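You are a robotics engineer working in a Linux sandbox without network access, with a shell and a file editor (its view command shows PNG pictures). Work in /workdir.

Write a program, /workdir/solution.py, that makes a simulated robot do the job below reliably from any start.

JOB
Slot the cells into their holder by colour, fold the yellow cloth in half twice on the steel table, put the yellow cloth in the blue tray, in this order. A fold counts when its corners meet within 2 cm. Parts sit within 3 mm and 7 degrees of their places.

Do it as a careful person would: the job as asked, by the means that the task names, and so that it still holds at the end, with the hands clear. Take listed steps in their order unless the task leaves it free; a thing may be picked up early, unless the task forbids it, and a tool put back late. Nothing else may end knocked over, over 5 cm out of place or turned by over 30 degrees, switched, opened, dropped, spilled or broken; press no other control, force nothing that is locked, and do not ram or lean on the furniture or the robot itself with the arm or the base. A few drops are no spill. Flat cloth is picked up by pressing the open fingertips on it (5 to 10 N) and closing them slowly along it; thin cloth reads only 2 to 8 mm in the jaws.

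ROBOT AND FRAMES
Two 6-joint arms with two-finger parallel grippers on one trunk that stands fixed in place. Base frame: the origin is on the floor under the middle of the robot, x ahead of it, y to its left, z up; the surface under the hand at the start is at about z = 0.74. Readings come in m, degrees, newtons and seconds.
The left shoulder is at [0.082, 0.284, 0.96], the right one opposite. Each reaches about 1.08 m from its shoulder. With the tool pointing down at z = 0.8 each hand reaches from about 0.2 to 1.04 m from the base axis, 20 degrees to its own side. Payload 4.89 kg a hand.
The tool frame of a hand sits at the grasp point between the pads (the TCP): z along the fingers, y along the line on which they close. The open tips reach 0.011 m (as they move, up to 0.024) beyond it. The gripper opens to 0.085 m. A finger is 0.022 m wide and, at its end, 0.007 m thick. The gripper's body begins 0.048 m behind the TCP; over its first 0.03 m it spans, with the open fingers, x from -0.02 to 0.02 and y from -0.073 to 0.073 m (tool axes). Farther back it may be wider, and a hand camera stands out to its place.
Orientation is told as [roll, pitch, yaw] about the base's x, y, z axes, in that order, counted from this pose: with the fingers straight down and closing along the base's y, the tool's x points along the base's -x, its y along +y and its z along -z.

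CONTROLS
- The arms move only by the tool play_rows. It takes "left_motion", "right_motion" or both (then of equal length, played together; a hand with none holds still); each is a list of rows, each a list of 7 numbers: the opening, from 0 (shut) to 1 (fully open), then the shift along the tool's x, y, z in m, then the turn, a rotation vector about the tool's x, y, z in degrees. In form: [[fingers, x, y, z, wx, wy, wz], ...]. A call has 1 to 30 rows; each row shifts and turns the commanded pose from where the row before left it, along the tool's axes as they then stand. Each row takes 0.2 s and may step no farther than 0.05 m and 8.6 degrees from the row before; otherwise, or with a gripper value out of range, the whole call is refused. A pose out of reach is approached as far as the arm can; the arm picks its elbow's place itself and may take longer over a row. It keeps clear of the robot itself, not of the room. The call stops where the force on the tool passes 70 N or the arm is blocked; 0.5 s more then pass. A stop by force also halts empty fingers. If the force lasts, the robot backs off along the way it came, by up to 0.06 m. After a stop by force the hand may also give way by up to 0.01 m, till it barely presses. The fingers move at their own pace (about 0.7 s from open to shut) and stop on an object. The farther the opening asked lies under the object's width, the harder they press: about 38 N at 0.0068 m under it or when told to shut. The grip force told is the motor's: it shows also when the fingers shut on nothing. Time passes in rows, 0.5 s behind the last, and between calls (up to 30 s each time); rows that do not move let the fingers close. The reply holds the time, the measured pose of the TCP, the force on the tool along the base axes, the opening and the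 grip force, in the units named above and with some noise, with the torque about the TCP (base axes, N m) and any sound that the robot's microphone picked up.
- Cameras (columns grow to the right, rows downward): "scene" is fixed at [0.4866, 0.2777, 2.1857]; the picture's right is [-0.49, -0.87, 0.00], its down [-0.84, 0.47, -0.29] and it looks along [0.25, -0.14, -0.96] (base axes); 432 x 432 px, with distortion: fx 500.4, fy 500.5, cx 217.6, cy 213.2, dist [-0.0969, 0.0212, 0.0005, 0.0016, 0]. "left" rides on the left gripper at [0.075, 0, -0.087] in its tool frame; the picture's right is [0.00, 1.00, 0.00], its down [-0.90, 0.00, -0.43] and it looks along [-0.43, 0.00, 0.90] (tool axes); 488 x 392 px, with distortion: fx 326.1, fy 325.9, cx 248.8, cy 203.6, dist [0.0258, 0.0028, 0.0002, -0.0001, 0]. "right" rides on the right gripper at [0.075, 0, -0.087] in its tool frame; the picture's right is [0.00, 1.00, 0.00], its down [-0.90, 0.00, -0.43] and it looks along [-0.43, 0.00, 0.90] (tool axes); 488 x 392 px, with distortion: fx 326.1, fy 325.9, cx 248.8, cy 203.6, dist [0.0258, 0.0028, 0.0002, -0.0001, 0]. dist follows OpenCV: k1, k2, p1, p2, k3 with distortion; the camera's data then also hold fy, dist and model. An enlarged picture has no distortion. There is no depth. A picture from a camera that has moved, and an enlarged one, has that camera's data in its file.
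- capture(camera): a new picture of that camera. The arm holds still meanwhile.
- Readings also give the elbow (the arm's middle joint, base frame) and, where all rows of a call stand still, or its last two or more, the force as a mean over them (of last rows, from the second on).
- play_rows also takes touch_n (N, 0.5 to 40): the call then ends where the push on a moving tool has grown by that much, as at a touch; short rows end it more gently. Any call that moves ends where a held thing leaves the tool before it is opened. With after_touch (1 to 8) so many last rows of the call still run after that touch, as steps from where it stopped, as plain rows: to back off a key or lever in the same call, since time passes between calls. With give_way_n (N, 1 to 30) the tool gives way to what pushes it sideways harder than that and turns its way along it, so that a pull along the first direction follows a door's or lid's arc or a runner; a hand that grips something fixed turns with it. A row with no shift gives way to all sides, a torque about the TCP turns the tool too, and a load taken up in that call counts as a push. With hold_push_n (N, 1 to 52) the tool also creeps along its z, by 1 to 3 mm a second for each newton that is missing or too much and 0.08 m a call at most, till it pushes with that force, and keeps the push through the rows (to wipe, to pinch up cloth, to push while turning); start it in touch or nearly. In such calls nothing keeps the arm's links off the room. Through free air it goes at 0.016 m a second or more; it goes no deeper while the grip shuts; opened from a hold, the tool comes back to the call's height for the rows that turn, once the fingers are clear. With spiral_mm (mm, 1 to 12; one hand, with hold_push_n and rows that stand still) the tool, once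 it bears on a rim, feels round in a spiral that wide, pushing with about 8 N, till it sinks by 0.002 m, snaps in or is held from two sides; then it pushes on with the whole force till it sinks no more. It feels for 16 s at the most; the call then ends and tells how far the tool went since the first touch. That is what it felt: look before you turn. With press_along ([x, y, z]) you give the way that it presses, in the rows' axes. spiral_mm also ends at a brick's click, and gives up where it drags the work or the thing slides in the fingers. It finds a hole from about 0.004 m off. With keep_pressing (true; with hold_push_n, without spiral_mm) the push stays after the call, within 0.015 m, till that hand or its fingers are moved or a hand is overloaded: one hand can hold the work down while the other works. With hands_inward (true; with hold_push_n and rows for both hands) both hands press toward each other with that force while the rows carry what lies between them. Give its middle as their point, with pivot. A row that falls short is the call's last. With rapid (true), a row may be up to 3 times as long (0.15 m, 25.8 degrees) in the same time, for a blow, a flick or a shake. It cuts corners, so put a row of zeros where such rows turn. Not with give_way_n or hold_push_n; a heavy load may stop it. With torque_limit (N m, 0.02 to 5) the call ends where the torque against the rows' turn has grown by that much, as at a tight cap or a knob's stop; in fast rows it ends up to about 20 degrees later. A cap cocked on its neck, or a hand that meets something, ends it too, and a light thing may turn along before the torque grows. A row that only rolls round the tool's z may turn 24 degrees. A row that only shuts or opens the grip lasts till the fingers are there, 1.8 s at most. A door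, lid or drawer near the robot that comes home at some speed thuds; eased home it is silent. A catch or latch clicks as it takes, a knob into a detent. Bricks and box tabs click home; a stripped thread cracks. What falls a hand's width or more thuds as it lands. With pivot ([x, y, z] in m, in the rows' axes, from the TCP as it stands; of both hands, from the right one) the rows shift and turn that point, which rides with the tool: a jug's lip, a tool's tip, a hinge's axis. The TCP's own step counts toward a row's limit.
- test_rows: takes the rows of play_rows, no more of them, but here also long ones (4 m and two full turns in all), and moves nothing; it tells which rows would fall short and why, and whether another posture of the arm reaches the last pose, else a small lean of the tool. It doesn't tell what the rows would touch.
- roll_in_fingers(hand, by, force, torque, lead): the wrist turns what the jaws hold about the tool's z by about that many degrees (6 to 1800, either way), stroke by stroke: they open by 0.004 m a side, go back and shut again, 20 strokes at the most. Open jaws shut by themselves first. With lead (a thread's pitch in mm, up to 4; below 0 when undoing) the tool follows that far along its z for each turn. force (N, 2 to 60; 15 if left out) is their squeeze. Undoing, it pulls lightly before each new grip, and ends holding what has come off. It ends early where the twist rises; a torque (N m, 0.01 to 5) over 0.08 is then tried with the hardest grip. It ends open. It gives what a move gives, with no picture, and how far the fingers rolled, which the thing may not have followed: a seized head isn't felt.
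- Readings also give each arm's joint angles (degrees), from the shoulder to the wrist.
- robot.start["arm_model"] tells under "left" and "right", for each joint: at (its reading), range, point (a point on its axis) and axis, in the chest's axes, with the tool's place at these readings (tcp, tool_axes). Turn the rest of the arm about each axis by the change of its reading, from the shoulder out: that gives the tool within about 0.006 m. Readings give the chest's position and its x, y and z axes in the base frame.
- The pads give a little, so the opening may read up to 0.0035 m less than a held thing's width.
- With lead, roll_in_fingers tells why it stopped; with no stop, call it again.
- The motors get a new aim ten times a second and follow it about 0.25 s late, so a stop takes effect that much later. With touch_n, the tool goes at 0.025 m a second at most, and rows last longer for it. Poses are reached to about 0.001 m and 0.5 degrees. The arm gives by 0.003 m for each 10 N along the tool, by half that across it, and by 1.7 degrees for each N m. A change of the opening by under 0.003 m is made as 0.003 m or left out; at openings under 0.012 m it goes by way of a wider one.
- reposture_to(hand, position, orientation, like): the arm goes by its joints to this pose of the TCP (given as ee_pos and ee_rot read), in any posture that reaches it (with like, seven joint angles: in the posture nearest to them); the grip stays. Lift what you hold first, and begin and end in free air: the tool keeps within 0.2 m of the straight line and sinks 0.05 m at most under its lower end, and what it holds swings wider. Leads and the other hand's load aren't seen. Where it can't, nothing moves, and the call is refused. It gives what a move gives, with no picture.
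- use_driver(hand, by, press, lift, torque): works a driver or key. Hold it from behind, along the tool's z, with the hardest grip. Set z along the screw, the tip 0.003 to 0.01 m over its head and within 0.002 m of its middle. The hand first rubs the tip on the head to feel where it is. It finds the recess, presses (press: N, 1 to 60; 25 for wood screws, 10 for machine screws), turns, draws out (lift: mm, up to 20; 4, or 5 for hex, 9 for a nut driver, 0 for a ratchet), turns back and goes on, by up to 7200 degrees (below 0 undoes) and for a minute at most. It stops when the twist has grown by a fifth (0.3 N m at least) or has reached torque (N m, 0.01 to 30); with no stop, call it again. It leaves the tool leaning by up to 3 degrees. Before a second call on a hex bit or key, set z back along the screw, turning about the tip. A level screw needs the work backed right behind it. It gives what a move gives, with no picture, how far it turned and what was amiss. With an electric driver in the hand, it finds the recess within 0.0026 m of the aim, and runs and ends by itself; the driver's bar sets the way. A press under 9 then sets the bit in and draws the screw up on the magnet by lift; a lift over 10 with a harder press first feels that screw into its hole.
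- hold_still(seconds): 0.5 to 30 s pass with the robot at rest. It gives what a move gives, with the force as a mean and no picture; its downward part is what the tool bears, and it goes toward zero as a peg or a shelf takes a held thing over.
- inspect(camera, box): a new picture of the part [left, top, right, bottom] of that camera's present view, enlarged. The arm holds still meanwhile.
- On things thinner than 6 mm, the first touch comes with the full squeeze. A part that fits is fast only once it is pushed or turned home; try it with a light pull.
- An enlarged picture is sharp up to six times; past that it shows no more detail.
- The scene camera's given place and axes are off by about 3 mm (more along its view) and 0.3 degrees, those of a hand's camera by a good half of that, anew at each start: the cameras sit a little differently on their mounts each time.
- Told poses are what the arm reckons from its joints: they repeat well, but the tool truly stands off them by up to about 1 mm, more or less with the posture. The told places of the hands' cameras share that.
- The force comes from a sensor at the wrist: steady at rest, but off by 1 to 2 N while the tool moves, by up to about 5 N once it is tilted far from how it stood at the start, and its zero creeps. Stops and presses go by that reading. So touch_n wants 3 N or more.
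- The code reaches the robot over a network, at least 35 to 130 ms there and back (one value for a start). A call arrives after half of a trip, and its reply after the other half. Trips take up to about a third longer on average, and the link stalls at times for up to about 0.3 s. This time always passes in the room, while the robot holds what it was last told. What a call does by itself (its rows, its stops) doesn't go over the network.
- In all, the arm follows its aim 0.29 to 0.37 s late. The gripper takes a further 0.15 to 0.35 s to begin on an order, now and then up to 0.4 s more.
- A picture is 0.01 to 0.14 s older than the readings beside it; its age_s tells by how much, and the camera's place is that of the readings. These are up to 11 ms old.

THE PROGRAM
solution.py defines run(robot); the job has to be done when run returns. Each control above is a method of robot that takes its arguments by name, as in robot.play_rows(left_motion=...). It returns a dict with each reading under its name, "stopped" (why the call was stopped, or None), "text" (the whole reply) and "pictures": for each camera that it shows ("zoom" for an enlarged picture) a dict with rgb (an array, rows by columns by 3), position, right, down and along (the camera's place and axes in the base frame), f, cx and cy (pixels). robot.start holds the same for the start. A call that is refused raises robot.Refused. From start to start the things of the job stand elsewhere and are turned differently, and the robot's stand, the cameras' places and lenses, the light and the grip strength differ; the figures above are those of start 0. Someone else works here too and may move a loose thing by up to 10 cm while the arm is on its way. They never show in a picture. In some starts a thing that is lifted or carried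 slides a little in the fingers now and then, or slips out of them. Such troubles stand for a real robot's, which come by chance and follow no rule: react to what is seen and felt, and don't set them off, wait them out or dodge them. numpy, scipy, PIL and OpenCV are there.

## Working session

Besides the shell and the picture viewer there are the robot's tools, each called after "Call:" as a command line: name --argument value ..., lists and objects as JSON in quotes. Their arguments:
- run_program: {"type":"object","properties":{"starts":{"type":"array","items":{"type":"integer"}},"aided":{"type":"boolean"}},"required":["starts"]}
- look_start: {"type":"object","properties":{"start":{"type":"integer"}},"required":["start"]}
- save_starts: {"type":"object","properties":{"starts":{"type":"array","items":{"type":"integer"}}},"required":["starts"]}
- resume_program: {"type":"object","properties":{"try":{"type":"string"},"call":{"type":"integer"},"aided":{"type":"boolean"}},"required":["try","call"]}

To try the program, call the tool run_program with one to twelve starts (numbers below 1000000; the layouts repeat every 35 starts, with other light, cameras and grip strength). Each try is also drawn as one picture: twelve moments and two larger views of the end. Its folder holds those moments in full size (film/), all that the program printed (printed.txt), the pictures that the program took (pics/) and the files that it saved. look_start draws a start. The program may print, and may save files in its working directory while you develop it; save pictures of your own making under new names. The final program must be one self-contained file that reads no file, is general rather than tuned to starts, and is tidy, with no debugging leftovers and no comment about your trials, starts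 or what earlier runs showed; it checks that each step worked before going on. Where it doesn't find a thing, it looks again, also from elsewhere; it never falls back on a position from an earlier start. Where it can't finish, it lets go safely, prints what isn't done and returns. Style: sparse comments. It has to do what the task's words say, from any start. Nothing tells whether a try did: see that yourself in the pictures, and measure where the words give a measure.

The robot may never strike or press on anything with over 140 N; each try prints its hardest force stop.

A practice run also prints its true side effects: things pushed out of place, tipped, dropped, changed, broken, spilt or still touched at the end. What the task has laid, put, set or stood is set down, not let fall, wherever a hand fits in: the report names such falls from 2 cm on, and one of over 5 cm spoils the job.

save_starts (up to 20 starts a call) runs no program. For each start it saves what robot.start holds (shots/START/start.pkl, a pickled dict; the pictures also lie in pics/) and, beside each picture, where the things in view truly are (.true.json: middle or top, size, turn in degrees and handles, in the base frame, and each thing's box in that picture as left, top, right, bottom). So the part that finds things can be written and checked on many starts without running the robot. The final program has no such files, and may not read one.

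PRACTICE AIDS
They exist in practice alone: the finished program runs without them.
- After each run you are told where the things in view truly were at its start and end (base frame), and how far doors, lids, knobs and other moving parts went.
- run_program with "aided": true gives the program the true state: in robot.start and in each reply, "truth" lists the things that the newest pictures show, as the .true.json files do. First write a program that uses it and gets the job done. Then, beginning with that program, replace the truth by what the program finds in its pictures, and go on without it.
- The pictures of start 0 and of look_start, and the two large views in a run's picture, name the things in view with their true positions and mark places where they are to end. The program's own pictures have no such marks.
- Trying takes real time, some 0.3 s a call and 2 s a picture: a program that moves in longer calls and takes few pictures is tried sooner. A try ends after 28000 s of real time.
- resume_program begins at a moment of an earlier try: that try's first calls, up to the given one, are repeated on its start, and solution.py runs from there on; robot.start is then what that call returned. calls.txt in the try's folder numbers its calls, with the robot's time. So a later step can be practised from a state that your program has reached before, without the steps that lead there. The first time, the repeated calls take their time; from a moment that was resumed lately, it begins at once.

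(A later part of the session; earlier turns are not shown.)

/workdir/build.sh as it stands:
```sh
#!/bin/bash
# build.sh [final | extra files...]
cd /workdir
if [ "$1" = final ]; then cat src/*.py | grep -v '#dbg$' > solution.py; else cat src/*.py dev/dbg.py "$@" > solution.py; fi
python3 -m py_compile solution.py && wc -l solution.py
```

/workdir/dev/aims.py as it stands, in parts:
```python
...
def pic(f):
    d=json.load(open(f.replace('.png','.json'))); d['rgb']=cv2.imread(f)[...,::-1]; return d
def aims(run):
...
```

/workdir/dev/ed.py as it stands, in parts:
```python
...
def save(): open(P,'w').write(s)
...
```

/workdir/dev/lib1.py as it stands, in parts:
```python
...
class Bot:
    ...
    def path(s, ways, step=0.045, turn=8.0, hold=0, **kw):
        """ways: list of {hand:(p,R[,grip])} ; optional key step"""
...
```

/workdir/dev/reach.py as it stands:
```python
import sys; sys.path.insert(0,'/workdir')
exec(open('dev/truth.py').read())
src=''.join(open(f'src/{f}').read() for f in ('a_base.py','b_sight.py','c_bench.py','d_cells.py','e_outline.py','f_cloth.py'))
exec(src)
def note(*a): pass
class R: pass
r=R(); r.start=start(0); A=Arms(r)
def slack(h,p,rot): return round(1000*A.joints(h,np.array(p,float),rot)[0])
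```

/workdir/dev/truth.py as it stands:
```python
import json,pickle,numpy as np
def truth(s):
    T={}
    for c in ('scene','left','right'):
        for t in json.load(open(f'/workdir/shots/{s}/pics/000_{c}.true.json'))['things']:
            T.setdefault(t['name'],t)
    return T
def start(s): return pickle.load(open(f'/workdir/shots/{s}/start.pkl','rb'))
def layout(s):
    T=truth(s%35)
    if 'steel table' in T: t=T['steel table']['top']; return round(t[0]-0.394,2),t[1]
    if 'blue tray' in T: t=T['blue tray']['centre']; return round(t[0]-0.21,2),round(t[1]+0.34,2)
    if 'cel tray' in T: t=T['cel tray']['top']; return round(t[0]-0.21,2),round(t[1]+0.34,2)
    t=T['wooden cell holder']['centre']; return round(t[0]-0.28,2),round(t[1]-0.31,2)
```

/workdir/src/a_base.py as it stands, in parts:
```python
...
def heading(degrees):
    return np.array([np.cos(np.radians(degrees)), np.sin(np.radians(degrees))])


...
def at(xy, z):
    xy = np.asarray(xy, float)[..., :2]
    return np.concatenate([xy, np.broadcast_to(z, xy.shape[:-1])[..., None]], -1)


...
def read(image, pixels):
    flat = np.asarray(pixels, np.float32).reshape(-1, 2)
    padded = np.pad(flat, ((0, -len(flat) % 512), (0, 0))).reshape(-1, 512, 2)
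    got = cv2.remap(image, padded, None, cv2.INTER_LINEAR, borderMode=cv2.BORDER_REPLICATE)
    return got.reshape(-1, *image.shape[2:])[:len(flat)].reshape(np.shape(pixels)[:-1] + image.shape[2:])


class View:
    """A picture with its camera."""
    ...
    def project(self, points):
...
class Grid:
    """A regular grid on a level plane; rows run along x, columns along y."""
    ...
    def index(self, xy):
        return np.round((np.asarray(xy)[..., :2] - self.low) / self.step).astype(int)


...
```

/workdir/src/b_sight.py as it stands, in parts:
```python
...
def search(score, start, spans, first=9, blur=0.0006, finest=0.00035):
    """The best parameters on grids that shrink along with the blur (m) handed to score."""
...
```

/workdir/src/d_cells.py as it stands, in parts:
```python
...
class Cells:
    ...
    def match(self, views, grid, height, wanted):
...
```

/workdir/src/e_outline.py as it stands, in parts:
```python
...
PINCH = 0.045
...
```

```bash
cd /workdir && cat src/a_base.py
```

```text
"""Slots the cells into their holder, folds the cloth twice and lays it in the tray."""
import contextlib
import itertools

import cv2
import numpy as np
from scipy import ndimage
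from scipy.optimize import linear_sum_assignment, minimize
from scipy.spatial.transform import Rotation

HANDS = ("left", "right")
SIDE = {"left": 1, "right": -1}
UP = np.array([0.0, 0.0, 1.0])
OPEN = 0.085


class Trouble(Exception):
    """A step did not work."""


# ---------------------------------------------------------------- geometry

def unit(v):
    return np.asarray(v, float) / np.linalg.norm(v)


def heading(degrees):
    return np.array([np.cos(np.radians(degrees)), np.sin(np.radians(degrees))])


def bearing(v):
    return float(np.degrees(np.arctan2(v[1], v[0])))


def wrap(degrees, period=360):
    return (degrees + period / 2) % period - period / 2


def across(v):
    return np.array([-v[1], v[0]])


def at(xy, z):
    xy = np.asarray(xy, float)[..., :2]
    return np.concatenate([xy, np.broadcast_to(z, xy.shape[:-1])[..., None]], -1)


def turn(axis, degrees):
    return Rotation.from_euler(axis, degrees, degrees=True).as_matrix()


def downward(yaw=0.0, lean=0.0):
    """Fingers down; a positive lean takes the wrist toward the camera's side."""
    return turn("z", yaw) @ turn("y", -lean) @ np.diag([-1.0, 1.0, -1.0])


def forward(hand, dip, yaw=0.0, toe=0.0):
    """Fingers ahead and dipped, one above the other, the camera on the outer side."""
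    s = SIDE[hand]
    return turn("z", yaw) @ turn("y", dip) @ turn("z", -s * toe) @ turn("y", -90) @ downward(-90 * s)


def tip_length(width):
    f = width / OPEN
    return 0.0245 - 0.0135 * f * (0.2 + 0.8 * f)


def by_tips(point, rot, width=0.0):
    """The pose that puts the middle of the fingertips at the point."""
    return np.asarray(point, float) - rot[:, 2] * tip_length(width), rot


# ---------------------------------------------------------------- pictures

# Columns: brightness, red over green, yellow over blue; all of logarithms.
TONES = np.array([[1 / 3, 1, 0.5], [1 / 3, -1, 0.5], [1 / 3, 0, -1]], np.float32)


def read(image, pixels):
    flat = np.asarray(pixels, np.float32).reshape(-1, 2)
    padded = np.pad(flat, ((0, -len(flat) % 512), (0, 0))).reshape(-1, 512, 2)
    got = cv2.remap(image, padded, None, cv2.INTER_LINEAR, borderMode=cv2.BORDER_REPLICATE)
    return got.reshape(-1, *image.shape[2:])[:len(flat)].reshape(np.shape(pixels)[:-1] + image.shape[2:])


class View:
    """A picture with its camera."""

    def __init__(self, picture, fingers=False):
        self.tones = np.log(np.asarray(picture["rgb"], np.float32) + 6) @ TONES
        self.origin = np.array(picture["position"], float)
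        self.axes = np.array([picture["right"], picture["down"], picture["along"]], float)
        self.focal = np.array([picture["f"], picture.get("fy", picture["f"])], float)
        self.centre = np.array([picture["cx"], picture["cy"]], float)
        self.dist = np.zeros(5) if picture.get("dist") is None else np.array(picture["dist"], float)
        self.size = np.array(self.tones.shape[1::-1])
        self.fingers = fingers

    def slopes(self, points):
        c = (np.asarray(points, float) - self.origin) @ self.axes.T
        return np.clip(c[..., :2] / np.maximum(c[..., 2:], 1e-3), -1.5, 1.5)

    def project(self, points):
        n = self.slopes(points)
        x, y = n[..., 0], n[..., 1]
        k1, k2, p1, p2, k3 = self.dist
        r = x * x + y * y
        bent = np.stack([x * k + 2 * p1 * x * y + p2 * (r + 2 * x * x),
                         y * k + 2 * p2 * x * y + p1 * (r + 2 * y * y)], -1)
        return bent * self.focal + self.centre

    def shows(self, points):
        px = self.project(points)
        inside = ((px >= 1) & (px <= self.size - 2)).all(-1)
        if self.fingers:
            n = self.slopes(points)
            inside &= (n[..., 1] < 0.085) | (np.abs(n[..., 0]) < 0.3)
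        return inside

    def sample(self, points):
        return read(self.tones, self.project(points))

    def scale(self, point):
        """Pixels to the metre at the point."""
        return self.focal[0] / np.linalg.norm(point - self.origin)


class Grid:
    """A regular grid on a level plane; rows run along x, columns along y."""

    def __init__(self, low, high, step):
        self.low, self.step = np.array(low, float), step
        shape = np.ceil((np.array(high) - self.low) / step).astype(int)
        self.xy = self.low + step * np.stack(np.meshgrid(*map(np.arange, shape), indexing="ij"), -1)

    def picture(self, view, z):
        points = at(self.xy, z)
        return view.sample(points), view.shows(points)

    def place(self, index):
        return self.low + self.step * np.asarray(index, float)

    def index(self, xy):
        return np.round((np.asarray(xy)[..., :2] - self.low) / self.step).astype(int)


# ---------------------------------------------------------------- the robot

class Arms:
    """Moves the hands through poses in the base frame."""

    def __init__(self, robot):
        self.robot = robot
        self.state = dict(robot.start)
        self.opening = {h: min(OPEN, self.width(h)) for h in HANDS}
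        self.model = robot.start["arm_model"]
        self.first = {h: (self.pose(h), View(robot.start["pictures"][h])) for h in HANDS}

    def call(self, name, **args):
        try:
            reply = getattr(self.robot, name)(**args)
        except self.robot.Refused as refusal:
            raise Trouble(f"a call was refused: {refusal}") from None
        self.state.update(reply)
        return reply

    def pose(self, hand):
        tilt = turn("xyz", self.state[hand + "_ee_rot"])
        return np.array(self.state[hand + "_ee_pos"], float), tilt @ downward()

    def width(self, hand):
        return self.state[hand + "_gripper_width"]

    def force(self, hand):
        return np.array(self.state[hand + "_contact_force"], float)

    def joints(self, hand, position, rot):
        """The stretch left in the arm (m) and the angles of its first and last wrist joint."""
        s = SIDE[hand]
        base = np.array(self.model[hand]["point"][0]) + self.state["chest position"]
        wrist = position - 0.242 * rot[:, 2] - base
        swing = np.arctan2(wrist[1], wrist[0]) + s * np.arcsin(min(1.0, 0.134 / np.hypot(*wrist[:2])))
        out = np.array([np.cos(swing), np.sin(swing), 0.0])
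        link = unit(np.cross(rot[:, 2], np.cross(UP, out)))
        reach = wrist - 0.1 * link
        span = np.hypot(reach @ out, reach[2])
        elbow = np.arccos(np.clip((span ** 2 - 0.425 ** 2 - 0.392 ** 2) / (2 * 0.425 * 0.392), -1, 1))
        shoulder = np.arctan2(reach @ out, reach[2]) - np.arctan2(0.392 * np.sin(elbow), 0.425 + 0.392 * np.cos(elbow))
        bend = shoulder + elbow + np.pi / 2 - np.arctan2(link @ out, link[2])
        roll = s * np.arctan2(-rot[:, 1] @ link, -rot[:, 0] @ link)
        return 0.817 - span, np.degrees(bend), np.degrees(roll)

    def reaches(self, hand, position, rot, spare=0.012):
        slack, bend, roll = self.joints(hand, position, rot)
        return spare < slack < 0.6 and bend < 270 and abs(roll) < 168

    def apart(self, poses):
        """Whether the wrists and cameras of two hands that point down keep clear of each other."""
        parts = []
        for hand, (position, rot, *_) in poses.items():
            out = unit(at(position - self.model[hand]["point"][0], 0.0))
            parts.append(position + np.array([0 * out, -0.1 * out, 0.08 * rot[:, 0]]))
        return len(parts) < 2 or np.linalg.norm(parts[0][:, None] - parts[1], axis=-1).min() > 0.105

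    def leg(self, hand, start, end):
        """The turn from one pose to another, rolling the way that the wrist allows."""
        (p0, r0), (p1, r1) = start, end
        z = r0.T @ r1[:, 2]
        axis = np.cross(UP, z)
        tilt = axis / max(np.linalg.norm(axis), 1e-9) * np.arctan2(np.linalg.norm(axis), z[2])
        rest = Rotation.from_rotvec(tilt).as_matrix().T @ r0.T @ r1
        roll = bearing(rest[:2, 0])

        def between(f, roll):
            return p0 + f * (p1 - p0), r0 @ Rotation.from_rotvec(f * tilt).as_matrix() @ turn("z", f * roll)

        mean = (self.joints(hand, p0, r0)[2] + self.joints(hand, p1, r1)[2]) / 2
        roll = min(roll, roll - np.copysign(360, roll),
                   key=lambda r: abs(self.joints(hand, *between(0.5, r))[2] - mean))
        return lambda f: between(f, roll), np.hypot(roll, np.degrees(np.linalg.norm(tilt)))

    def drawn_in(self, poses):
        """The poses, brought back toward the robot till the arms are long enough for all of them."""
        for back in np.arange(0, 0.3, 0.004):
            nearer = {h: (position - [back, 0, 0], rot) for h, (position, rot) in poses.items()}
            if all(self.joints(h, *pose)[0] > 0.01 for h, pose in nearer.items()):
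                return nearer
        return poses

    def move(self, *ways, step=0.045, swing=8.0, rest=0, roughly=False, **options):
        """Each way holds for some hands (position, rotation[, opening]); None keeps a part as it is."""
        hands = [h for h in HANDS if any(h in way for way in ways)]
        now = {h: self.pose(h) for h in hands}
        rows, places = {h: [] for h in hands}, {h: [] for h in hands}
        for way in (*ways, *[{}] * rest):
            ends, legs, count = {}, {}, way.get("rows", 1)
            for h in hands:
                goal = way.get(h, (None, None))
                ends[h] = tuple(old if new is None else np.asarray(new, float) for old, new in zip(now[h], goal))
                if len(goal) > 2:
                    self.opening[h] = goal[2]
            for h, end in (self.drawn_in(ends) if roughly else ends).items():
                legs[h], angle = self.leg(h, now[h], end)
                length = np.linalg.norm(end[0] - now[h][0])
                count = max(count, int(np.ceil(max(length / way.get("step", step), angle / swing))))
            for h, i in itertools.product(hands, range(count)):
                (p0, r0), now[h] = now[h], legs[h]((i + 1) / count)
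                twist = Rotation.from_matrix(r0.T @ now[h][1]).as_rotvec(degrees=True)
                rows[h].append([self.opening[h] / OPEN, *(r0.T @ (now[h][0] - p0)), *twist])
                places[h].append(now[h][0])
        for i in range(0, len(rows[hands[0]]), 30):
            motion = {h + "_motion": np.round(rows[h][i:i + 30], 7).tolist() for h in hands}
            reply = self.call("play_rows", **motion, **options)
            if reply["stopped"] and "touch_n" in options:
                return True
            if reply["stopped"]:
                raise Trouble(reply["stopped"])
            missed = max(np.linalg.norm(self.pose(h)[0] - places[h][:i + 30][-1]) for h in hands)
            if missed > 0.012 and "hold_push_n" not in options:
                note("SHORT", {h: (places[h][:i + 30][-1], self.pose(h)[0]) for h in hands}, [l for l in reply["text"].split("\n") if "reach" in l or "force" in l])  #dbg
                raise Trouble("a hand fell short of its goal")
        return False

    def look(self, hand, fingers=True):
        return View(self.call("capture", camera=hand)["pictures"][hand], fingers)

    def zoom(self, hand, point, radius):
        """An enlarged picture of what lies within the radius of the point."""
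        position, rot = self.pose(hand)
        (p0, r0), whole = self.first[hand]
        seen = p0 + r0 @ rot.T @ (point - position)
        half = whole.focal[0] * radius / np.linalg.norm(seen - whole.origin) * whole.size / whole.size[1]
        half = np.clip(half, whole.size / 12, whole.size / 2 - 1)
        middle = np.clip(whole.project(seen), half, whole.size - half)
        box = [int(round(v)) for v in (*(middle - half), *(middle + half))]
        return View(self.call("inspect", camera=hand, box=box)["pictures"]["zoom"])

    def viewpoint(self, hand, point, distance, yaw=0.0, lean=0.0):
        """A pose from which the point shows clear of the fingers; it leans more where reach is short."""
        (p0, r0), whole = self.first[hand]
        offset = r0.T @ (whole.origin - p0 + distance * unit(whole.axes[2] - 0.19 * whole.axes[1]))
        for extra in range(0, 45, 5):
            rot = downward(yaw, lean + extra)
            position = point - rot @ offset
            if self.reaches(hand, position, rot):
                return position, rot
        return None
```

```bash
cd /workdir && ./build.sh final && diff dev/final_v1.py solution.py; cp dev/final_v1.py solution.py; cat dev/dbg.py dev/full.py dev/knock.py dev/resume.py
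```

```text
1479 solution.py
684,685c684,685
<         """If a cell is nowhere to be seen, the cloth is drawn aside."""
<         for shift in ((0, -0.07), (-0.08, 0.02), (0.09, 0), None):
---
>         """If a cell is nowhere to be seen, one side of the cloth after another is turned back."""
>         for side in (90, 90, 170, 10, None):
692,693c692,693
<             if shift and not set(self.missing) <= set(self.seen):
<                 cloth.draw_aside(np.array(shift))
---
>             if side and not set(self.missing) <= set(self.seen):
>                 cloth.turn_back(heading(side))
1138d1137
<         arms.move(self.over(spots, 0.015))
1139a1139,1140
>         if any(arms.pose(h)[0][2] > top + 0.045 for h in spots):
>             raise Trouble("something is under it")
1212,1224c1213,1216
<     def draw(self, outline, shift, angle=0.0):
<         """Slides it as it lies, by the broadest part that a hand can press on."""
<         spots = Grid(outline.middle - 0.15, outline.middle + 0.15, 0.01).xy.reshape(-1, 2)
<         for xy, hand in itertools.product(sorted(spots, key=outline.depth, reverse=True), HANDS[::-1]):
<             end = outline.middle + shift + turn("z", angle)[:2, :2] @ (xy - outline.middle)
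<             yaw = 90 - angle / 2
<             free = self.can_press(hand, xy, yaw, OPEN) and self.can_press(hand, end, yaw + angle, OPEN)
<             if free and outline.depth(xy) > 0.02:
<                 self.slide(hand, xy, yaw, end, angle)
<                 self.bench.withdraw(hand)
<                 self.middle, self.spoilt = outline.middle + shift, []
<                 return True
<         return False
---
>     def spots_on(self, outline):
>         """Places well within the outline, the deepest first."""
>         spots = Grid(outline.middle - 0.2, outline.middle + 0.2, 0.01).xy.reshape(-1, 2)
>         return sorted((xy for xy in spots if outline.depth(xy) > 0.02), key=outline.depth, reverse=True)
1226,1227c1218,1220
<     def draw_aside(self, shift):
<         with contextlib.suppress(Trouble):
---
>     def turn_back(self, way):
>         """Lifts the part that lies farthest along the way off what it covers and lays it nearer the middle."""
>         try:
1229c1222,1230
<             self.draw(self.look(), shift)
---
>             outline = self.look()
>             tip, yaw = outline[outline.farthest(way)], wrap(bearing(way), 180)
>             near = [xy for xy in self.spots_on(outline) if 0.06 < np.linalg.norm(xy - tip) < 0.085]
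>             for xy in [xy for xy in near if self.can_pinch("right", xy, yaw)][:1]:
>                 self.pinch(outline, {"right": (xy, yaw)})
>                 path = (0.02, 0.15), (-0.02, 0.14), (-0.05, 0.07), (-0.09, 0.025)
>                 self.arms.move(*[self.over({"right": (xy + s * way, yaw)}, z) for s, z in path], step=0.02)
>         except Trouble as trouble:
>             print("The cloth was not turned back:", trouble)
1233,1234c1234,1235
<         """Slides it to where both hands reach it, with its likeliest edge turned to the robot."""
<         shift = np.array([self.bench.edge + 0.16, self.lane(0.175)]) - outline.middle
---
>         """Slides it as it lies to where both hands reach it, with its likeliest edge turned to the robot."""
>         middle = np.array([self.bench.edge + 0.16, self.lane(0.175)])
1237c1238,1247
<         return (np.linalg.norm(shift) > 0.04 or abs(angle) > 30) and not in_tray and self.draw(outline, shift, angle)
---
>         if in_tray or (np.linalg.norm(middle - outline.middle) < 0.04 and abs(angle) < 30):
>             return False
>         for xy, hand in itertools.product(self.spots_on(outline), HANDS[::-1]):
>             end, yaw = middle + turn("z", angle)[:2, :2] @ (xy - outline.middle), 90 - angle / 2
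>             if self.can_press(hand, xy, yaw, OPEN) and self.can_press(hand, end, yaw + angle, OPEN):
>                 self.slide(hand, xy, yaw, end, angle)
>                 self.bench.withdraw(hand)
>                 self.middle, self.spoilt = middle, []
>                 return True
>         return False


import time
np.set_printoptions(precision=4, suppress=True, linewidth=250, legacy="1.25")
CALLS = [0, 0.0]
_call = Arms.call
def _counted(self, name, **args):
    reply = _call(self, name, **args)
    CALLS[0] += 1; CALLS[1] = reply.get("time", CALLS[1])
    return reply
Arms.call = _counted
def note(*a):
    with open("log.txt", "a") as f:
        print(f"[{CALLS[0]} {CALLS[1]:.0f}]", *[round(float(x), 4) if isinstance(x, float) else x for x in a], file=f)
def true_corners(c):
    for t in c.arms.state.get("truth") or []:
        if t["name"] == "yellow cloth":
            return "TRUE " + str(((np.array(t["own_corners"]) - [c.bench.edge, 0, 0.74]) * 1000).round().astype(int).tolist()).replace(" ", "")
    return ""

def run(robot):
    arms = Arms(robot)
    bench = Bench(arms)
    cloth = Cloth(arms, bench)
    bench.explore()
    try:
        Cells(arms, bench).slot_all(cloth)
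    except Trouble as t:
        print("GAVE UP", t)
    note("CELLS DONE")
    try:
        cloth.fold_and_stow()
    except Trouble as t:
        print("GAVE UP", t)
    arms.look("right")
    note("END", true_corners(cloth))
    for hand in HANDS:
        bench.withdraw(hand)


def run(robot):
    arms = Arms(robot)
    bench = Bench(arms)
    cloth = Cloth(arms, bench)
    bench.explore()
    cells = Cells(arms, bench)
    cells.survey()
    if 2 in cells.seen and not (abs(bench.tray[0][1] + 0.4) < 0.01 and bench.edge < 0.59):
        rng = np.random.default_rng(int(bench.holder[0][0] * 1e6))
        order = sorted(cells.seen, key=lambda s: -np.linalg.norm(cells.others(s) - cells.seen[s].origin[:2], axis=1).min())
        for slot in order[:3]:
            o = cells.seen[slot].origin
            for _ in range(30):
                a = rng.uniform(0, 360); u = at(heading(a), 0.0)
                pts = [o + s * u for s in (-0.035, 0.05)]
                if all(np.linalg.norm(cells.others(slot) - p[:2], axis=1).min() > 0.035 and p[0] > bench.edge + 0.02 and not bench.on_holder(p, 0.03) for p in pts):
                    break
            else:
                continue
            rot = downward(wrap(a + 90, 180))
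            if not bench.allows("left", *by_tips(o + 0.02 * u, rot)): continue
            cells.travel("left", *by_tips(o - 0.025 * u - 0.005 * UP, rot), 0.0)
            arms.move({"left": by_tips(o + 0.012 * u - 0.005 * UP, rot)}, step=0.01)
            note("KNOCKED", slot, o, a)
        cells.travel("left", *bench.parked("left"), OPEN)
        cells.seen = {}
        knocked = True
    else:
        knocked = False
    try:
        cells.slot_all(cloth)
    except Trouble as t:
        print("GAVE UP", t)
    note("CELLS DONE")
    if not knocked:
        try:
            cloth.fold_and_stow()
        except Trouble as t:
            print("GAVE UP", t)
        arms.look("right")
        note("END", true_corners(cloth))
    for hand in HANDS:
        bench.withdraw(hand)


def resumed(robot, E, Y):
    st = dict(robot.start); st["arm_model"] = {'left': {'point': [[0.06, 0.42, 0.0]]}, 'right': {'point': [[0.06, -0.42, 0.0]]}}
    pics = {}
    for h in HANDS:
        rep = robot.capture(camera=h); pics[h] = rep["pictures"][h]; st.update(rep)
    st["pictures"] = pics
    robot.start = st
    arms = Arms(robot); bench = Bench(arms)
    for h in HANDS:
        if st[h + "_gripper_force"] > 10: arms.opening[h] = 0.0
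    bench.top, bench.edge = 0.7394, E - 0.010
    bench.tray = np.array([E + 0.207, Y - 0.34]), 0.0
    bench.holder = np.array([E + 0.279, Y + 0.31, 0.7654]), 0.0
    return arms, bench
def truth_of(arms, name="yellow cloth"):
    return next((t for t in arms.state.get("truth") or [] if t["name"] == name), None)
```

Call:
look_start --start 21

```text
time: 0.0
left_ee_pos: [0.5517, 0.281, 0.9845]
left_ee_rot: [0.0, 0.1, 0.0]
left_contact_force: [0.0, 0.0, 0.0]
left_ft_torque: [0.0, 0.0, 0.0]
left_gripper_width: 0.0851
left_gripper_force: 0.0
left_joint angles: [0.6, 4.6, 0.0, 109.0, 113.5, 90.0, 0.6]
left_elbow: [0.094, 0.4131, 1.384]
right_ee_pos: [0.5276, -0.189, 1.0409]
right_ee_rot: [0.1, -0.1, 0.1]
right_contact_force: [0.0, 0.0, 0.0]
right_ft_torque: [0.0, 0.0, 0.0]
right_gripper_width: 0.0851
right_gripper_force: 0.0
right_joint angles: [11.3, 3.3, 0.0, 101.7, 105.2, 89.9, 11.3]
right_elbow: [0.083, -0.408, 1.3841]
chest position: [0.0, 0.0, 0.9599]
chest axes: [[1.0, 0.0, 0.0], [0.0, 1.0, 0.0], [0.0, 0.0, 1.0]]
pictures: runs/045_start21/pics/000_scene.png, runs/045_start21/pics/000_right.png, runs/045_start21/pics/000_left.png
```

```bash
cd /workdir && ls runs | tail -40; ls runs/044_start21 | head -20; ls shots/21 shots/21/* | head -30
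```

```text
039_start57
039_start58
039_start62
040_start50
042_start1
042_start12
042_start19
042_start28
042_start29
042_start30
042_start31
042_start4
042_start50
042_start51
042_start7
042_start8
043_start296460
043_start36774
043_start414693
043_start611403
043_start717894
043_start751297
043_start795357
043_start852061
043_start854221
043_start915474
043_start967287
043_start968608
044_start1
044_start126
044_start18
044_start19
044_start21
044_start3
044_start56
044_start6
044_start852061
044_start9
044_start91
045_start21
calls.txt
film
film.png
log.txt
pics
printed.txt
solution.py
shots/21/start.pkl

shots/21:
pics
start.pkl

shots/21/pics:
000_left.json
000_left.png
000_left.true.json
000_right.json
000_right.png
000_right.true.json
000_scene.json
000_scene.png
000_scene.true.json
```

```bash
cd /workdir && python3 -c "
from PIL import Image
ims=[Image.open(f'runs/045_start21/pics/000_{c}.png').convert('RGB') for c in ('scene','left','right')]
ims=[i.resize((i.width*2,i.height*2),Image.LANCZOS) for i in ims]
W=sum(i.width for i in ims[1:]); 
o=Image.new('RGB',(W,ims[1].height)); x=0
for i in ims[1:]: o.paste(i,(x,0)); x+=i.width
o.save('view/a.png')
"; cat dev/grips.py; cat dev/aims.py | head -60; cat runs/044_start21/log.txt | grep -v '^\[[0-9 ]*\]   ' | tail -70 | cut -c1-260
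```

```text
exec(open('dev/aims.py').read())
import sys
ims=[]
for d in sorted(sum((glob.glob(f'runs/{a}*') for a in sys.argv[1:]),[])):
    fs=sorted(glob.glob(d+'/pics/*.png'),key=lambda f:int(os.path.basename(f).split('_')[0]))
    calls=[l.split() for l in open(d+'/calls.txt')]
    caps=[int(c[0]) for c in calls if c[-1] in('inspect','capture')]
    L=re.split(r'(?=\[\d+ \d+\] )',open(d+'/log.txt').read().replace('\n',''))
    fs=[f for f in fs if not os.path.basename(f).startswith('000')]
    by=dict(zip(caps,fs))
    for k,l in enumerate(L):
        m=re.match(r'\[(\d+) \d+\] spread (\{.*?\})',l)
        if not m: continue
        g=eval(m.group(2),{'array':np.array}); p=pic(by[int(m.group(1))]); v=View(p)
        mid=(g['left'][0]+g['right'][0])/2
        G=Grid(mid-0.17,mid+0.17,0.00075)
        im=read(np.ascontiguousarray(p['rgb'][...,::-1]),v.project(at(G.xy,0.742))).copy()
        for h,(xy,yaw,_) in g.items():
            for sg in(-1,1):
                c=xy+sg*PINCH/2*heading(yaw+90)
                a,b=G.index(c+0.011*heading(yaw))[::-1],G.index(c-0.011*heading(yaw))[::-1]
                cv2.line(im,tuple(map(int,a)),tuple(map(int,b)),(0,0,255) if h=='right' else (255,0,0),2)
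        im=im[::-1,::-1].copy()
        ws=[x for x in L[k+1:k+8] if 'widths' in x or 'TROUB' in x or 'stretch' in x][:5]
        cv2.putText(im,d[5:]+' '+m.group(1),(3,13),0,0.45,(0,255,0),1)
        for i,w in enumerate(ws): cv2.putText(im,w.split(']',1)[1].strip()[:30],(3,28+13*i),0,0.42,(255,255,255),1)
        ims.append(im[:450,:450])
while len(ims)%4: ims.append(0*ims[0])
cv2.imwrite('view/a.png',np.vstack([np.hstack(ims[i:i+4]) for i in range(0,len(ims),4)]))
import glob,os,cv2,json,re,pickle
exec(open('dev/reach.py').read())
def pic(f):
    d=json.load(open(f.replace('.png','.json'))); d['rgb']=cv2.imread(f)[...,::-1]; return d
def aims(run):
    for d in sorted(glob.glob(f'runs/{run}_*')):
        w0=View(pic(d+'/pics/000_left.png'))
        p0=None
        zs=sorted(glob.glob(d+'/pics/*zoom.png'),key=lambda f:int(os.path.basename(f).split('_')[0]))
        calls=[l.split() for l in open(d+'/calls.txt')]
        insp=[int(c[0]) for c in calls if c[-1]=='inspect']
        by=dict(zip(insp,zs))
        for l in open(d+'/log.txt'):
            w=l.split()
            if len(w)>3 and w[2]=='held':
                n=int(w[0][1:]); yield d[5:],n,View(pic(by[n])),w0,[float(x) for x in w[3:]]
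def toolpose(view,w0):
    r0=downward()
    rot=view.axes.T@w0.axes@r0
    return rot
[34 60] slot 0 [0.7886 0.4539 0.7883] 207.1439 False [0] 0.0234
[50 92] slot 1 [0.7319 0.1536 0.7883] 88.7787 False [0] 0.0244
[77 125] match 0.048 [(3, 0.671, 0.329, -0.53), (7, 0.768, 0.406, -0.54), (4, 0.707, 0.055, -0.5), (6, 0.802, 0.115, -0.49), (9, 0.73, 0.11, -0.42), (5, 0.783, 0.216, -0.39), (8, 0.807, 0.028, -0.27), (2, 0.81, -0.025, 0)]
[77 125] match 0.0122 [(2, 0.803, -0.055, 0)]
[81 146] slot 3 [0.6728 0.3296 0.7883] 172.4503 False [] 0.0924
[92 171] slot 3 [0.6176 0.2502 0.7883] 2.7482 False [0] 0.1457
[105 191] slot 4 [0.7076 0.056  0.7883] 15.9993 False [0] 0.0282
[118 209] slot 5 [0.7832 0.217  0.7883] 35.6032 False [0] 0.0741
[131 228] slot 6 [0.8039 0.115  0.7883] -12.9403 False [0] 0.0513
[144 247] slot 7 [0.7688 0.4057 0.7883] 322.5273 False [0] 0.2685
[159 270] slot 8 [0.8101 0.0273 0.7883] 123.8881 False [0] 0.0933
[175 300] slot 9 [0.7299 0.1094 0.7883] 159.6871 False [] 12.1125
[186 326] slot 9 [0.6175 0.2505 0.7883] 1.6828 False [0] 12.0875
[217 362] match 0.048 [(2, 0.812, -0.027, 0)]
[217 362] match 0.0122 [(2, 0.802, -0.057, 0)]
[229 392] look [ 0.2183 -0.0794] [0.2287 0.1767] -21.5731 0.6992 TRUE [[256,-50,2],[246,-153,1],[216,-179,1],[138,27,28]]
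[229 392] turn back [ 0.7463 -0.0494] [0.7342 0.0342] TRUE [[256,-50,2],[246,-153,1],[216,-179,1],[138,27,28]]
[254 436] match 0.048 [(2, 0.848, -0.092, 0)]
[254 436] match 0.0122 [(2, 0.744, 0.021, -0.59)]
[258 454] slot 2 [0.7451 0.0217 0.7525] 240.9282 True [0] 12.1797
[270 481] slot 2 [0.6177 0.2498 0.7883] 422.8 False [0] 12.0926
[285 502] CELLS DONE
[297 518] edge 0.5705
[301 526] look [ 0.2187 -0.1018] [0.2002 0.1546] 6.0638 0.7095 TRUE [[249,-30,1],[222,-141,1],[168,-119,1],[131,-44,5]]
[301 526] spread {'left': (array([ 0.7074, -0.0599]), -113.31522785315906, -90), 'right': (array([ 0.8447, -0.1328]), 60.134398915377574, -90)} [(array([ 0.703, -0.132]), 0.0), (array([ 0.734, -0.185]), 0.25), (array([ 0.846, -0.172]), 0.12), (array([ 0.876, -
[318 572] look [ 0.2325 -0.0549] [0.1866 0.3022] 1.2861 0.6474 TRUE [[157,-96,1],[225,-98,11],[140,-119,15],[310,84,2]]
[320 573] look [ 0.2332 -0.0545] [0.1859 0.3033] 1.0556 0.6489 TRUE [[157,-96,1],[225,-98,11],[140,-119,15],[310,84,2]]
[320 573] spread {'left': (array([0.8651, 0.0723]), -64.67373079297795, -90), 'right': (array([ 0.8448, -0.1753]), 45.506212563554584, 90)} [(array([ 0.716, -0.116]), 0.77), (array([ 0.852, -0.205]), 0.98), (array([0.882, 0.098]), 0.6)]
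[339 614] look [ 0.25   -0.0339] [0.295  0.3061] 37.8153 0.7236 TRUE [[178,-65,1],[212,-229,1],[43,-6,16],[280,114,7]]
[339 614] spread {'left': (array([0.6487, 0.001 ]), -52.234631758463024, -90), 'right': (array([ 0.8056, -0.1999]), 105.75430663438809, 90)} [(array([ 0.784, -0.222]), 0.97), (array([0.859, 0.152]), 0.14), (array([0.815, 0.154]), 0.05), (array([ 0.618, -0.003]
[356 657] look [ 0.1715 -0.0316] [0.2843 0.3154] 1.7429 0.9705 TRUE [[33,-198,1],[286,-187,4],[282,123,13],[48,94,31]]
[356 657] spread {'left': (array([0.8516, 0.1118]), -89.81998832410733, -90), 'right': (array([ 0.861 , -0.1681]), 89.80312938666745, 90)} [(array([ 0.608, -0.193]), 0.98), (array([ 0.887, -0.184]), 1.0), (array([0.878, 0.128]), 0.98), (array([0.603, 0.101]), 
[356 657] shake right [ 0.861  -0.1681] 89.8031
[369 696] look [ 0.1194 -0.1399] [0.1467 0.3098] 2.0704 0.6601 TRUE [[56,-120,1],[49,-284,18],[130,-147,1],[122,1,30]]
[371 698] look [ 0.1178 -0.1404] [0.147 0.316] 2.4349 0.6733 TRUE [[56,-120,1],[49,-284,18],[130,-147,1],[122,1,30]]
[371 698] spread {'left': (array([ 0.6414, -0.0408]), -61.144484911735475, -90), 'right': (array([ 0.6484, -0.2747]), 116.04712273021892, 90)} [(array([ 0.632, -0.301]), 0.92), (array([ 0.66 , -0.289]), 0.01), (array([ 0.758, -0.16 ]), 0.22), (array([0.688, 0.
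[388 741] look [ 0.2798 -0.0058] [0.2504 0.2592] -38.993 0.603 TRUE [[164,21,4],[269,-144,14],[113,-45,1],[222,99,3]]
[390 742] look [ 0.2804 -0.0053] [0.2496 0.2591] -38.9068 0.6049 TRUE [[164,21,4],[269,-144,14],[113,-45,1],[222,99,3]]
[390 742] spread {'left': (array([0.8796, 0.1059]), -147.98111424668997, -90), 'right': (array([ 0.716 , -0.0273]), 82.93277365981393, 90)} [(array([ 0.688, -0.04 ]), 0.9), (array([ 0.843, -0.165]), 0.92), (array([ 0.877, -0.171]), 0.5), (array([0.879, 0.137])
[392 748] TROUBLE it has moved
[399 762] look [ 0.2795 -0.0054] [0.2498 0.2591] -38.9081 0.6035 TRUE [[164,21,4],[269,-144,14],[113,-45,1],[222,99,3]]
[399 762] spread {'left': (array([0.8783, 0.1058]), -149.1108989232264, -90), 'right': (array([ 0.715 , -0.0272]), 83.1160018912644, 90)} [(array([ 0.687, -0.04 ]), 0.9), (array([ 0.842, -0.165]), 0.88), (array([ 0.877, -0.171]), 0.6), (array([0.878, 0.137]), 
[417 808] look [0.248  0.0063] [0.289  0.2444] -30.507 0.5376 TRUE [[241,79,2],[62,-21,1],[294,-171,16],[258,44,14]]
[417 808] spread {'left': (array([ 0.6665, -0.0051]), -36.12685892395086, -90), 'right': (array([ 0.871 , -0.1393]), 172.42560580192958, 90)} [(array([ 0.638, -0.017]), 0.97), (array([ 0.883, -0.168]), 0.14), (array([0.905, 0.069]), 0.48), (array([0.885, 0.106
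[434 853] look [ 0.1787 -0.0271] [0.2726 0.3112] 1.9053 0.8891 TRUE [[35,121,1],[272,125,4],[255,-158,25],[74,-190,1]]
[434 853] spread {'left': (array([0.6364, 0.1068]), -88.97999111416152, -90), 'right': (array([ 0.6712, -0.1645]), 101.3400170019695, 90)} [(array([ 0.648, -0.185]), 0.95), (array([ 0.881, -0.146]), 0.63), (array([0.878, 0.132]), 0.98), (array([0.61 , 0.122]),
[434 853] shake left [0.8652 0.1037] 7.4961
[448 889] look [0.0468 0.1159] [0.1567 0.2766] 2.2909 0.7273 TRUE [[70,76,1],[40,229,1],[-2,14,17],[24,47,4]]
[450 891] look [0.047  0.1139] [0.1602 0.2733] 1.5394 0.7275 TRUE [[70,76,1],[40,229,1],[-2,14,17],[24,47,4]]
[450 891] spread {'left': (array([0.626 , 0.2317]), -85.87008538473111, -90), 'right': (array([ 0.6702, -0.005 ]), 109.38801047047306, 90)} [(array([ 0.701, -0.011]), 0.76), (array([0.663, 0.199]), 0.0), (array([0.651, 0.25 ]), 0.87), (array([0.613, 0.243]), 0
[469 936] look [ 0.2282 -0.0523] [0.2502 0.3013] 16.2308 0.7638 TRUE [[64,53,1],[278,105,16],[204,-149,11],[188,-187,4]]
[469 936] spread {'left': (array([0.6683, 0.0475]), -72.52872304695543, -90), 'right': (array([ 0.7776, -0.1799]), 103.01038994350438, 90)} [(array([ 0.755, -0.201]), 0.64), (array([ 0.884, -0.184]), 0.99), (array([0.883, 0.095]), 0.0), (array([0.877, 0.124]),
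[484 974] look [ 0.1757 -0.0367] [0.2847 0.3146] -1.1723 0.9701 TRUE [[292,111,9],[37,120,1],[35,-194,5],[288,-185,3]]
[484 974] first {'left': (array([0.7667, 0.1034]), -90.44383076667809), 'right': (array([ 0.7651, -0.1758]), 89.55616923332191)}
[495 1007] look [ 0.1184 -0.0333] [0.1593 0.318 ] -0.4138 0.9576 TRUE [[45,122,1],[42,120,2],[41,-192,7],[48,-193,1]]
 [0.0464 0.1268]] -91.1602 [0.314  0.3178]
[495 1007] slide right [ 0.6878 -0.0334] -45.5801 [0.7034496517476861, -0.039028353749603284] 91.1602
[503 1023] look [ 0.138  -0.0366] [0.3163 0.1574] -0.8273 0.9609 TRUE [[-20,-109,-10],[-16,-112,-7],[290,-116,7],[290,-110,1]]
 [-0.0252 -0.1084]] -1.1352 [0.314  0.3178]
[503 1023] fold -0.0339 [0.0184 0.0252]
 [ 0.0402 -0.1077]] 3.529 0.0608 -0.0351 TRUE [[93,-108,73],[94,-111,72],[38,-111,1],[45,-107,18]]
 [ 0.0397 -0.1085]] 3.2113 0.0607 -0.0354 TRUE [[74,-111,54],[76,-115,53],[38,-111,1],[45,-107,18]]
[523 1062] look [ 0.1052 -0.0353] [0.1574 0.1609] -1.7989 0.9736 TRUE [[23,-111,6],[27,-115,6],[26,-112,1],[21,-111,4]]
 [ 0.1852  0.0419]] 178.2125 [0.1556 0.1547]
[523 1062] slide right [ 0.6761 -0.0353] 89.1062 [0.6230799994317912, 0.0] -178.2125
[532 1084] look [0.056  0.0054] [0.1591 0.1599] -1.4056 0.9759 TRUE [[132,75,5],[128,79,6],[129,76,1],[134,75,4]]
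 [-0.0224 -0.072 ]] -1.3065 [0.1556 0.1547]
[547 1118] look [ 0.2281 -0.4   ] [0.1591 0.1619] 0.8616 0.9685 TRUE [[150,-323,11],[147,-327,11],[146,-332,5],[148,-324,10]]
[547 1118] settle 0.087
[548 1118] END TRUE [[150,-323,11],[147,-327,11],[146,-332,5],[148,-324,10]]
```

View /workdir/view/a.png

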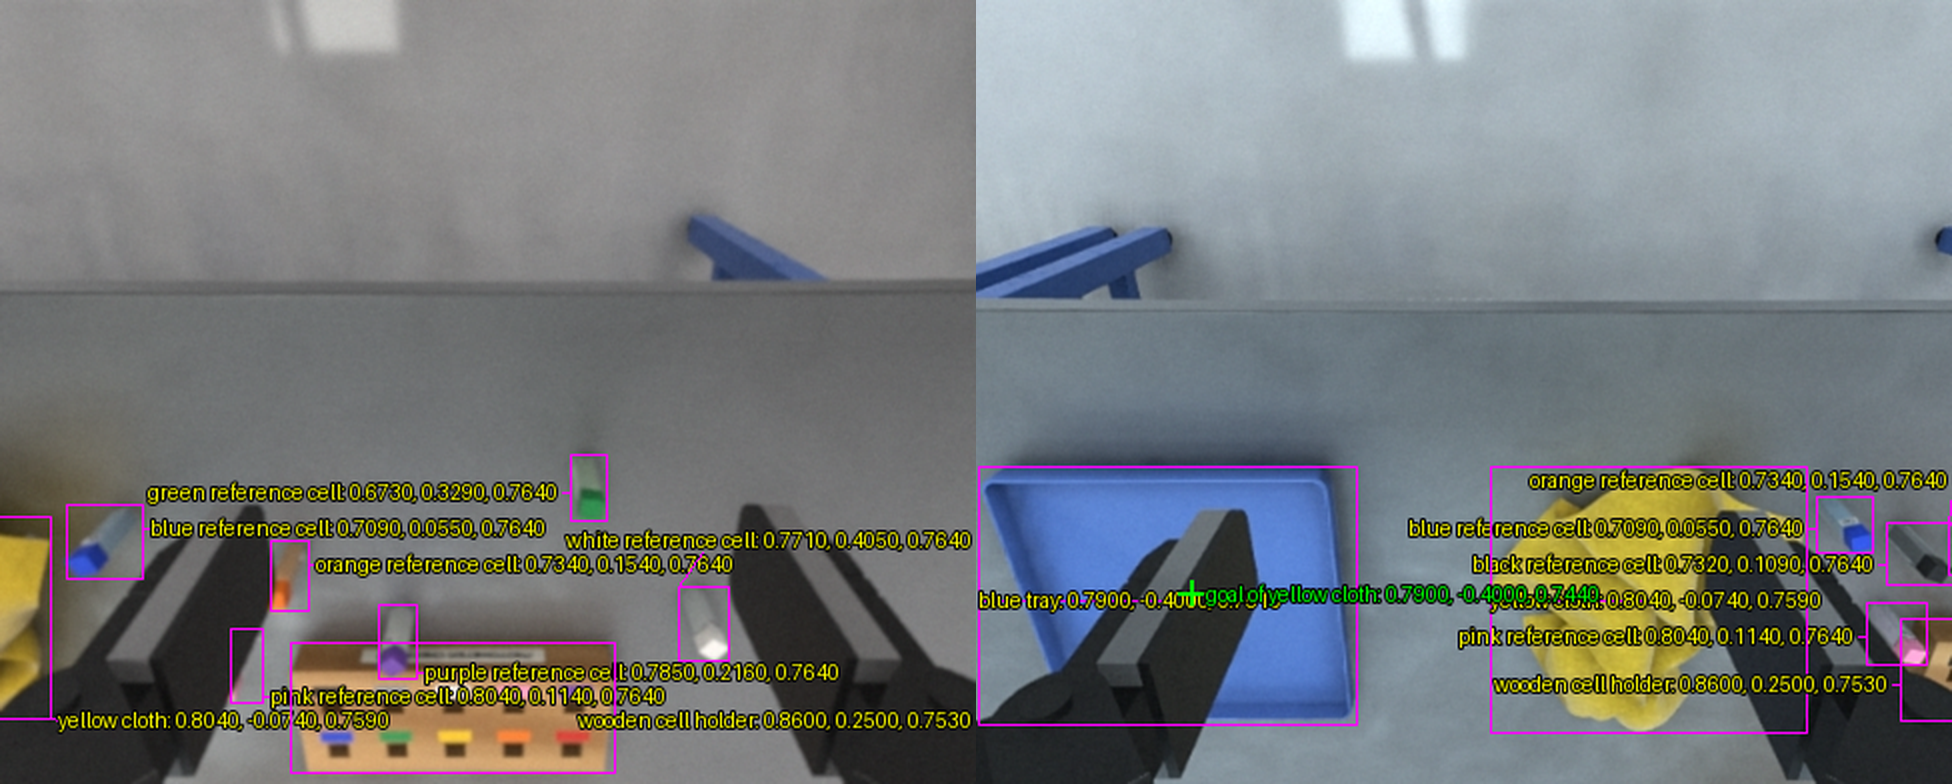

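```bash
cd /workdir && cat dev/looks.py; cat > dev/rect.py <<'EOF'
# rect.py RUNDIR [first call]: rectified pictures at every cloth "look"
exec(open('dev/aims.py').read())
import sys
ims=[]
for d in sorted(sum((glob.glob(f'runs/{a}') for a in sys.argv[1:]),[])):
    fs=sorted(glob.glob(d+'/pics/*.png'),key=lambda f:int(os.path.basename(f).split('_')[0]))
    calls=[l.split() for l in open(d+'/calls.txt')]
    caps=[int(c[0]) for c in calls if c[-1] in('inspect','capture')]
    L=re.split(r'(?=\[\d+ \d+\] )',open(d+'/log.txt').read().replace('\n',''))
    fs=[f for f in fs if not os.path.basename(f).startswith('000')]
    by=dict(zip(caps,fs))
    edge=0.57
    for k,l in enumerate(L):
        m=re.match(r'\[(\d+) \d+\] bench \S+ (\S+)',l)
        if m: edge=float(m.group(2))
        m=re.match(r'\[(\d+) \d+\] edge (\S+)',l)
        if m: edge=float(m.group(2))
        m=re.match(r'\[(\d+) \d+\] look \[(.*?)\]',l)
        if not m: continue
        if k+1<len(L) and re.match(r'\[\d+ \d+\] look',L[k+1]): continue
        p=pic(by[int(m.group(1))]); v=View(p)
        mid=np.array([float(x) for x in m.group(2).split()])+[edge,0]
        G=Grid(mid-0.19,mid+0.19,0.00084)
        im=read(np.ascontiguousarray(p['rgb'][...,::-1]),v.project(at(G.xy,0.742))).copy()
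        t=re.search(r'TRUE (\[\[.*?\]\])',l)
        if t:
            for i,c in enumerate(eval(t.group(1))):
                q=G.index([c[0]/1000+edge,c[1]/1000])[::-1]; cv2.circle(im,tuple(map(int,q)),4,[(255,0,255),(255,255,0),(0,255,0),(0,0,0)][i],2)
        nxt=L[k+1] if k+1<len(L) else ''
        g=re.match(r'\[(\d+) \d+\] (spread|first) (\{.*?\})',nxt)
        if g:
            for h,(xy,yaw,*_) in eval(g.group(3),{'array':np.array}).items():
                for sg in(-1,1):
                    c=xy+sg*PINCH/2*heading(yaw+90)
                    a,b=G.index(c+0.011*heading(yaw))[::-1],G.index(c-0.011*heading(yaw))[::-1]
                    cv2.line(im,tuple(map(int,a)),tuple(map(int,b)),(0,0,255) if h=='right' else (255,0,0),2)
        im=im[::-1,::-1].copy()
        cv2.putText(im,d[5:]+' '+m.group(1),(3,13),0,0.45,(0,255,0),1)
        ws=[]
        for x in L[k+1:]:
            if re.match(r'\[\d+ \d+\] look',x): break
            if any(w in x for w in('widths','TROUB','stretch','shake','bring','turn back')): ws.append(x)
        for i,w in enumerate(ws[:6]): cv2.putText(im,w.split(']',1)[1].strip()[:30],(3,28+13*i),0,0.42,(255,255,255),1)
        ims.append(im[:450,:450])
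ims=ims[:20]
while len(ims)%4: ims.append(0*ims[0])
cv2.imwrite('view/a.png',np.vstack([np.hstack(ims[i:i+4]) for i in range(0,len(ims),4)]))
EOF
cat dev/reach.py; python3 dev/rect.py 044_start21
```

```text
import cv2,glob,os,numpy as np,sys
run,first,last=sys.argv[1],int(sys.argv[2]),int(sys.argv[3]); cols=int(sys.argv[4]) if len(sys.argv)>4 else 6
fs=sorted(glob.glob(f'runs/{run}/pics/*_right.png'),key=lambda f:int(os.path.basename(f).split('_')[0]))
fs=[f for f in fs if first<=int(os.path.basename(f).split('_')[0])<=last]
ims=[]; w=1860//cols
for f in fs[:30]:
    im=cv2.resize(cv2.imread(f),(w,w*392//488),interpolation=cv2.INTER_AREA); cv2.putText(im,os.path.basename(f)[:-4],(3,13),0,0.45,(0,255,0),1); ims.append(im)
while len(ims)%cols: ims.append(0*ims[0])
cv2.imwrite('view/a.png',np.vstack([np.hstack(ims[i:i+cols]) for i in range(0,len(ims),cols)]))
import sys; sys.path.insert(0,'/workdir')
exec(open('dev/truth.py').read())
src=''.join(open(f'src/{f}').read() for f in ('a_base.py','b_sight.py','c_bench.py','d_cells.py','e_outline.py','f_cloth.py'))
exec(src)
def note(*a): pass
class R: pass
r=R(); r.start=start(0); A=Arms(r)
def slack(h,p,rot): return round(1000*A.joints(h,np.array(p,float),rot)[0])
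```

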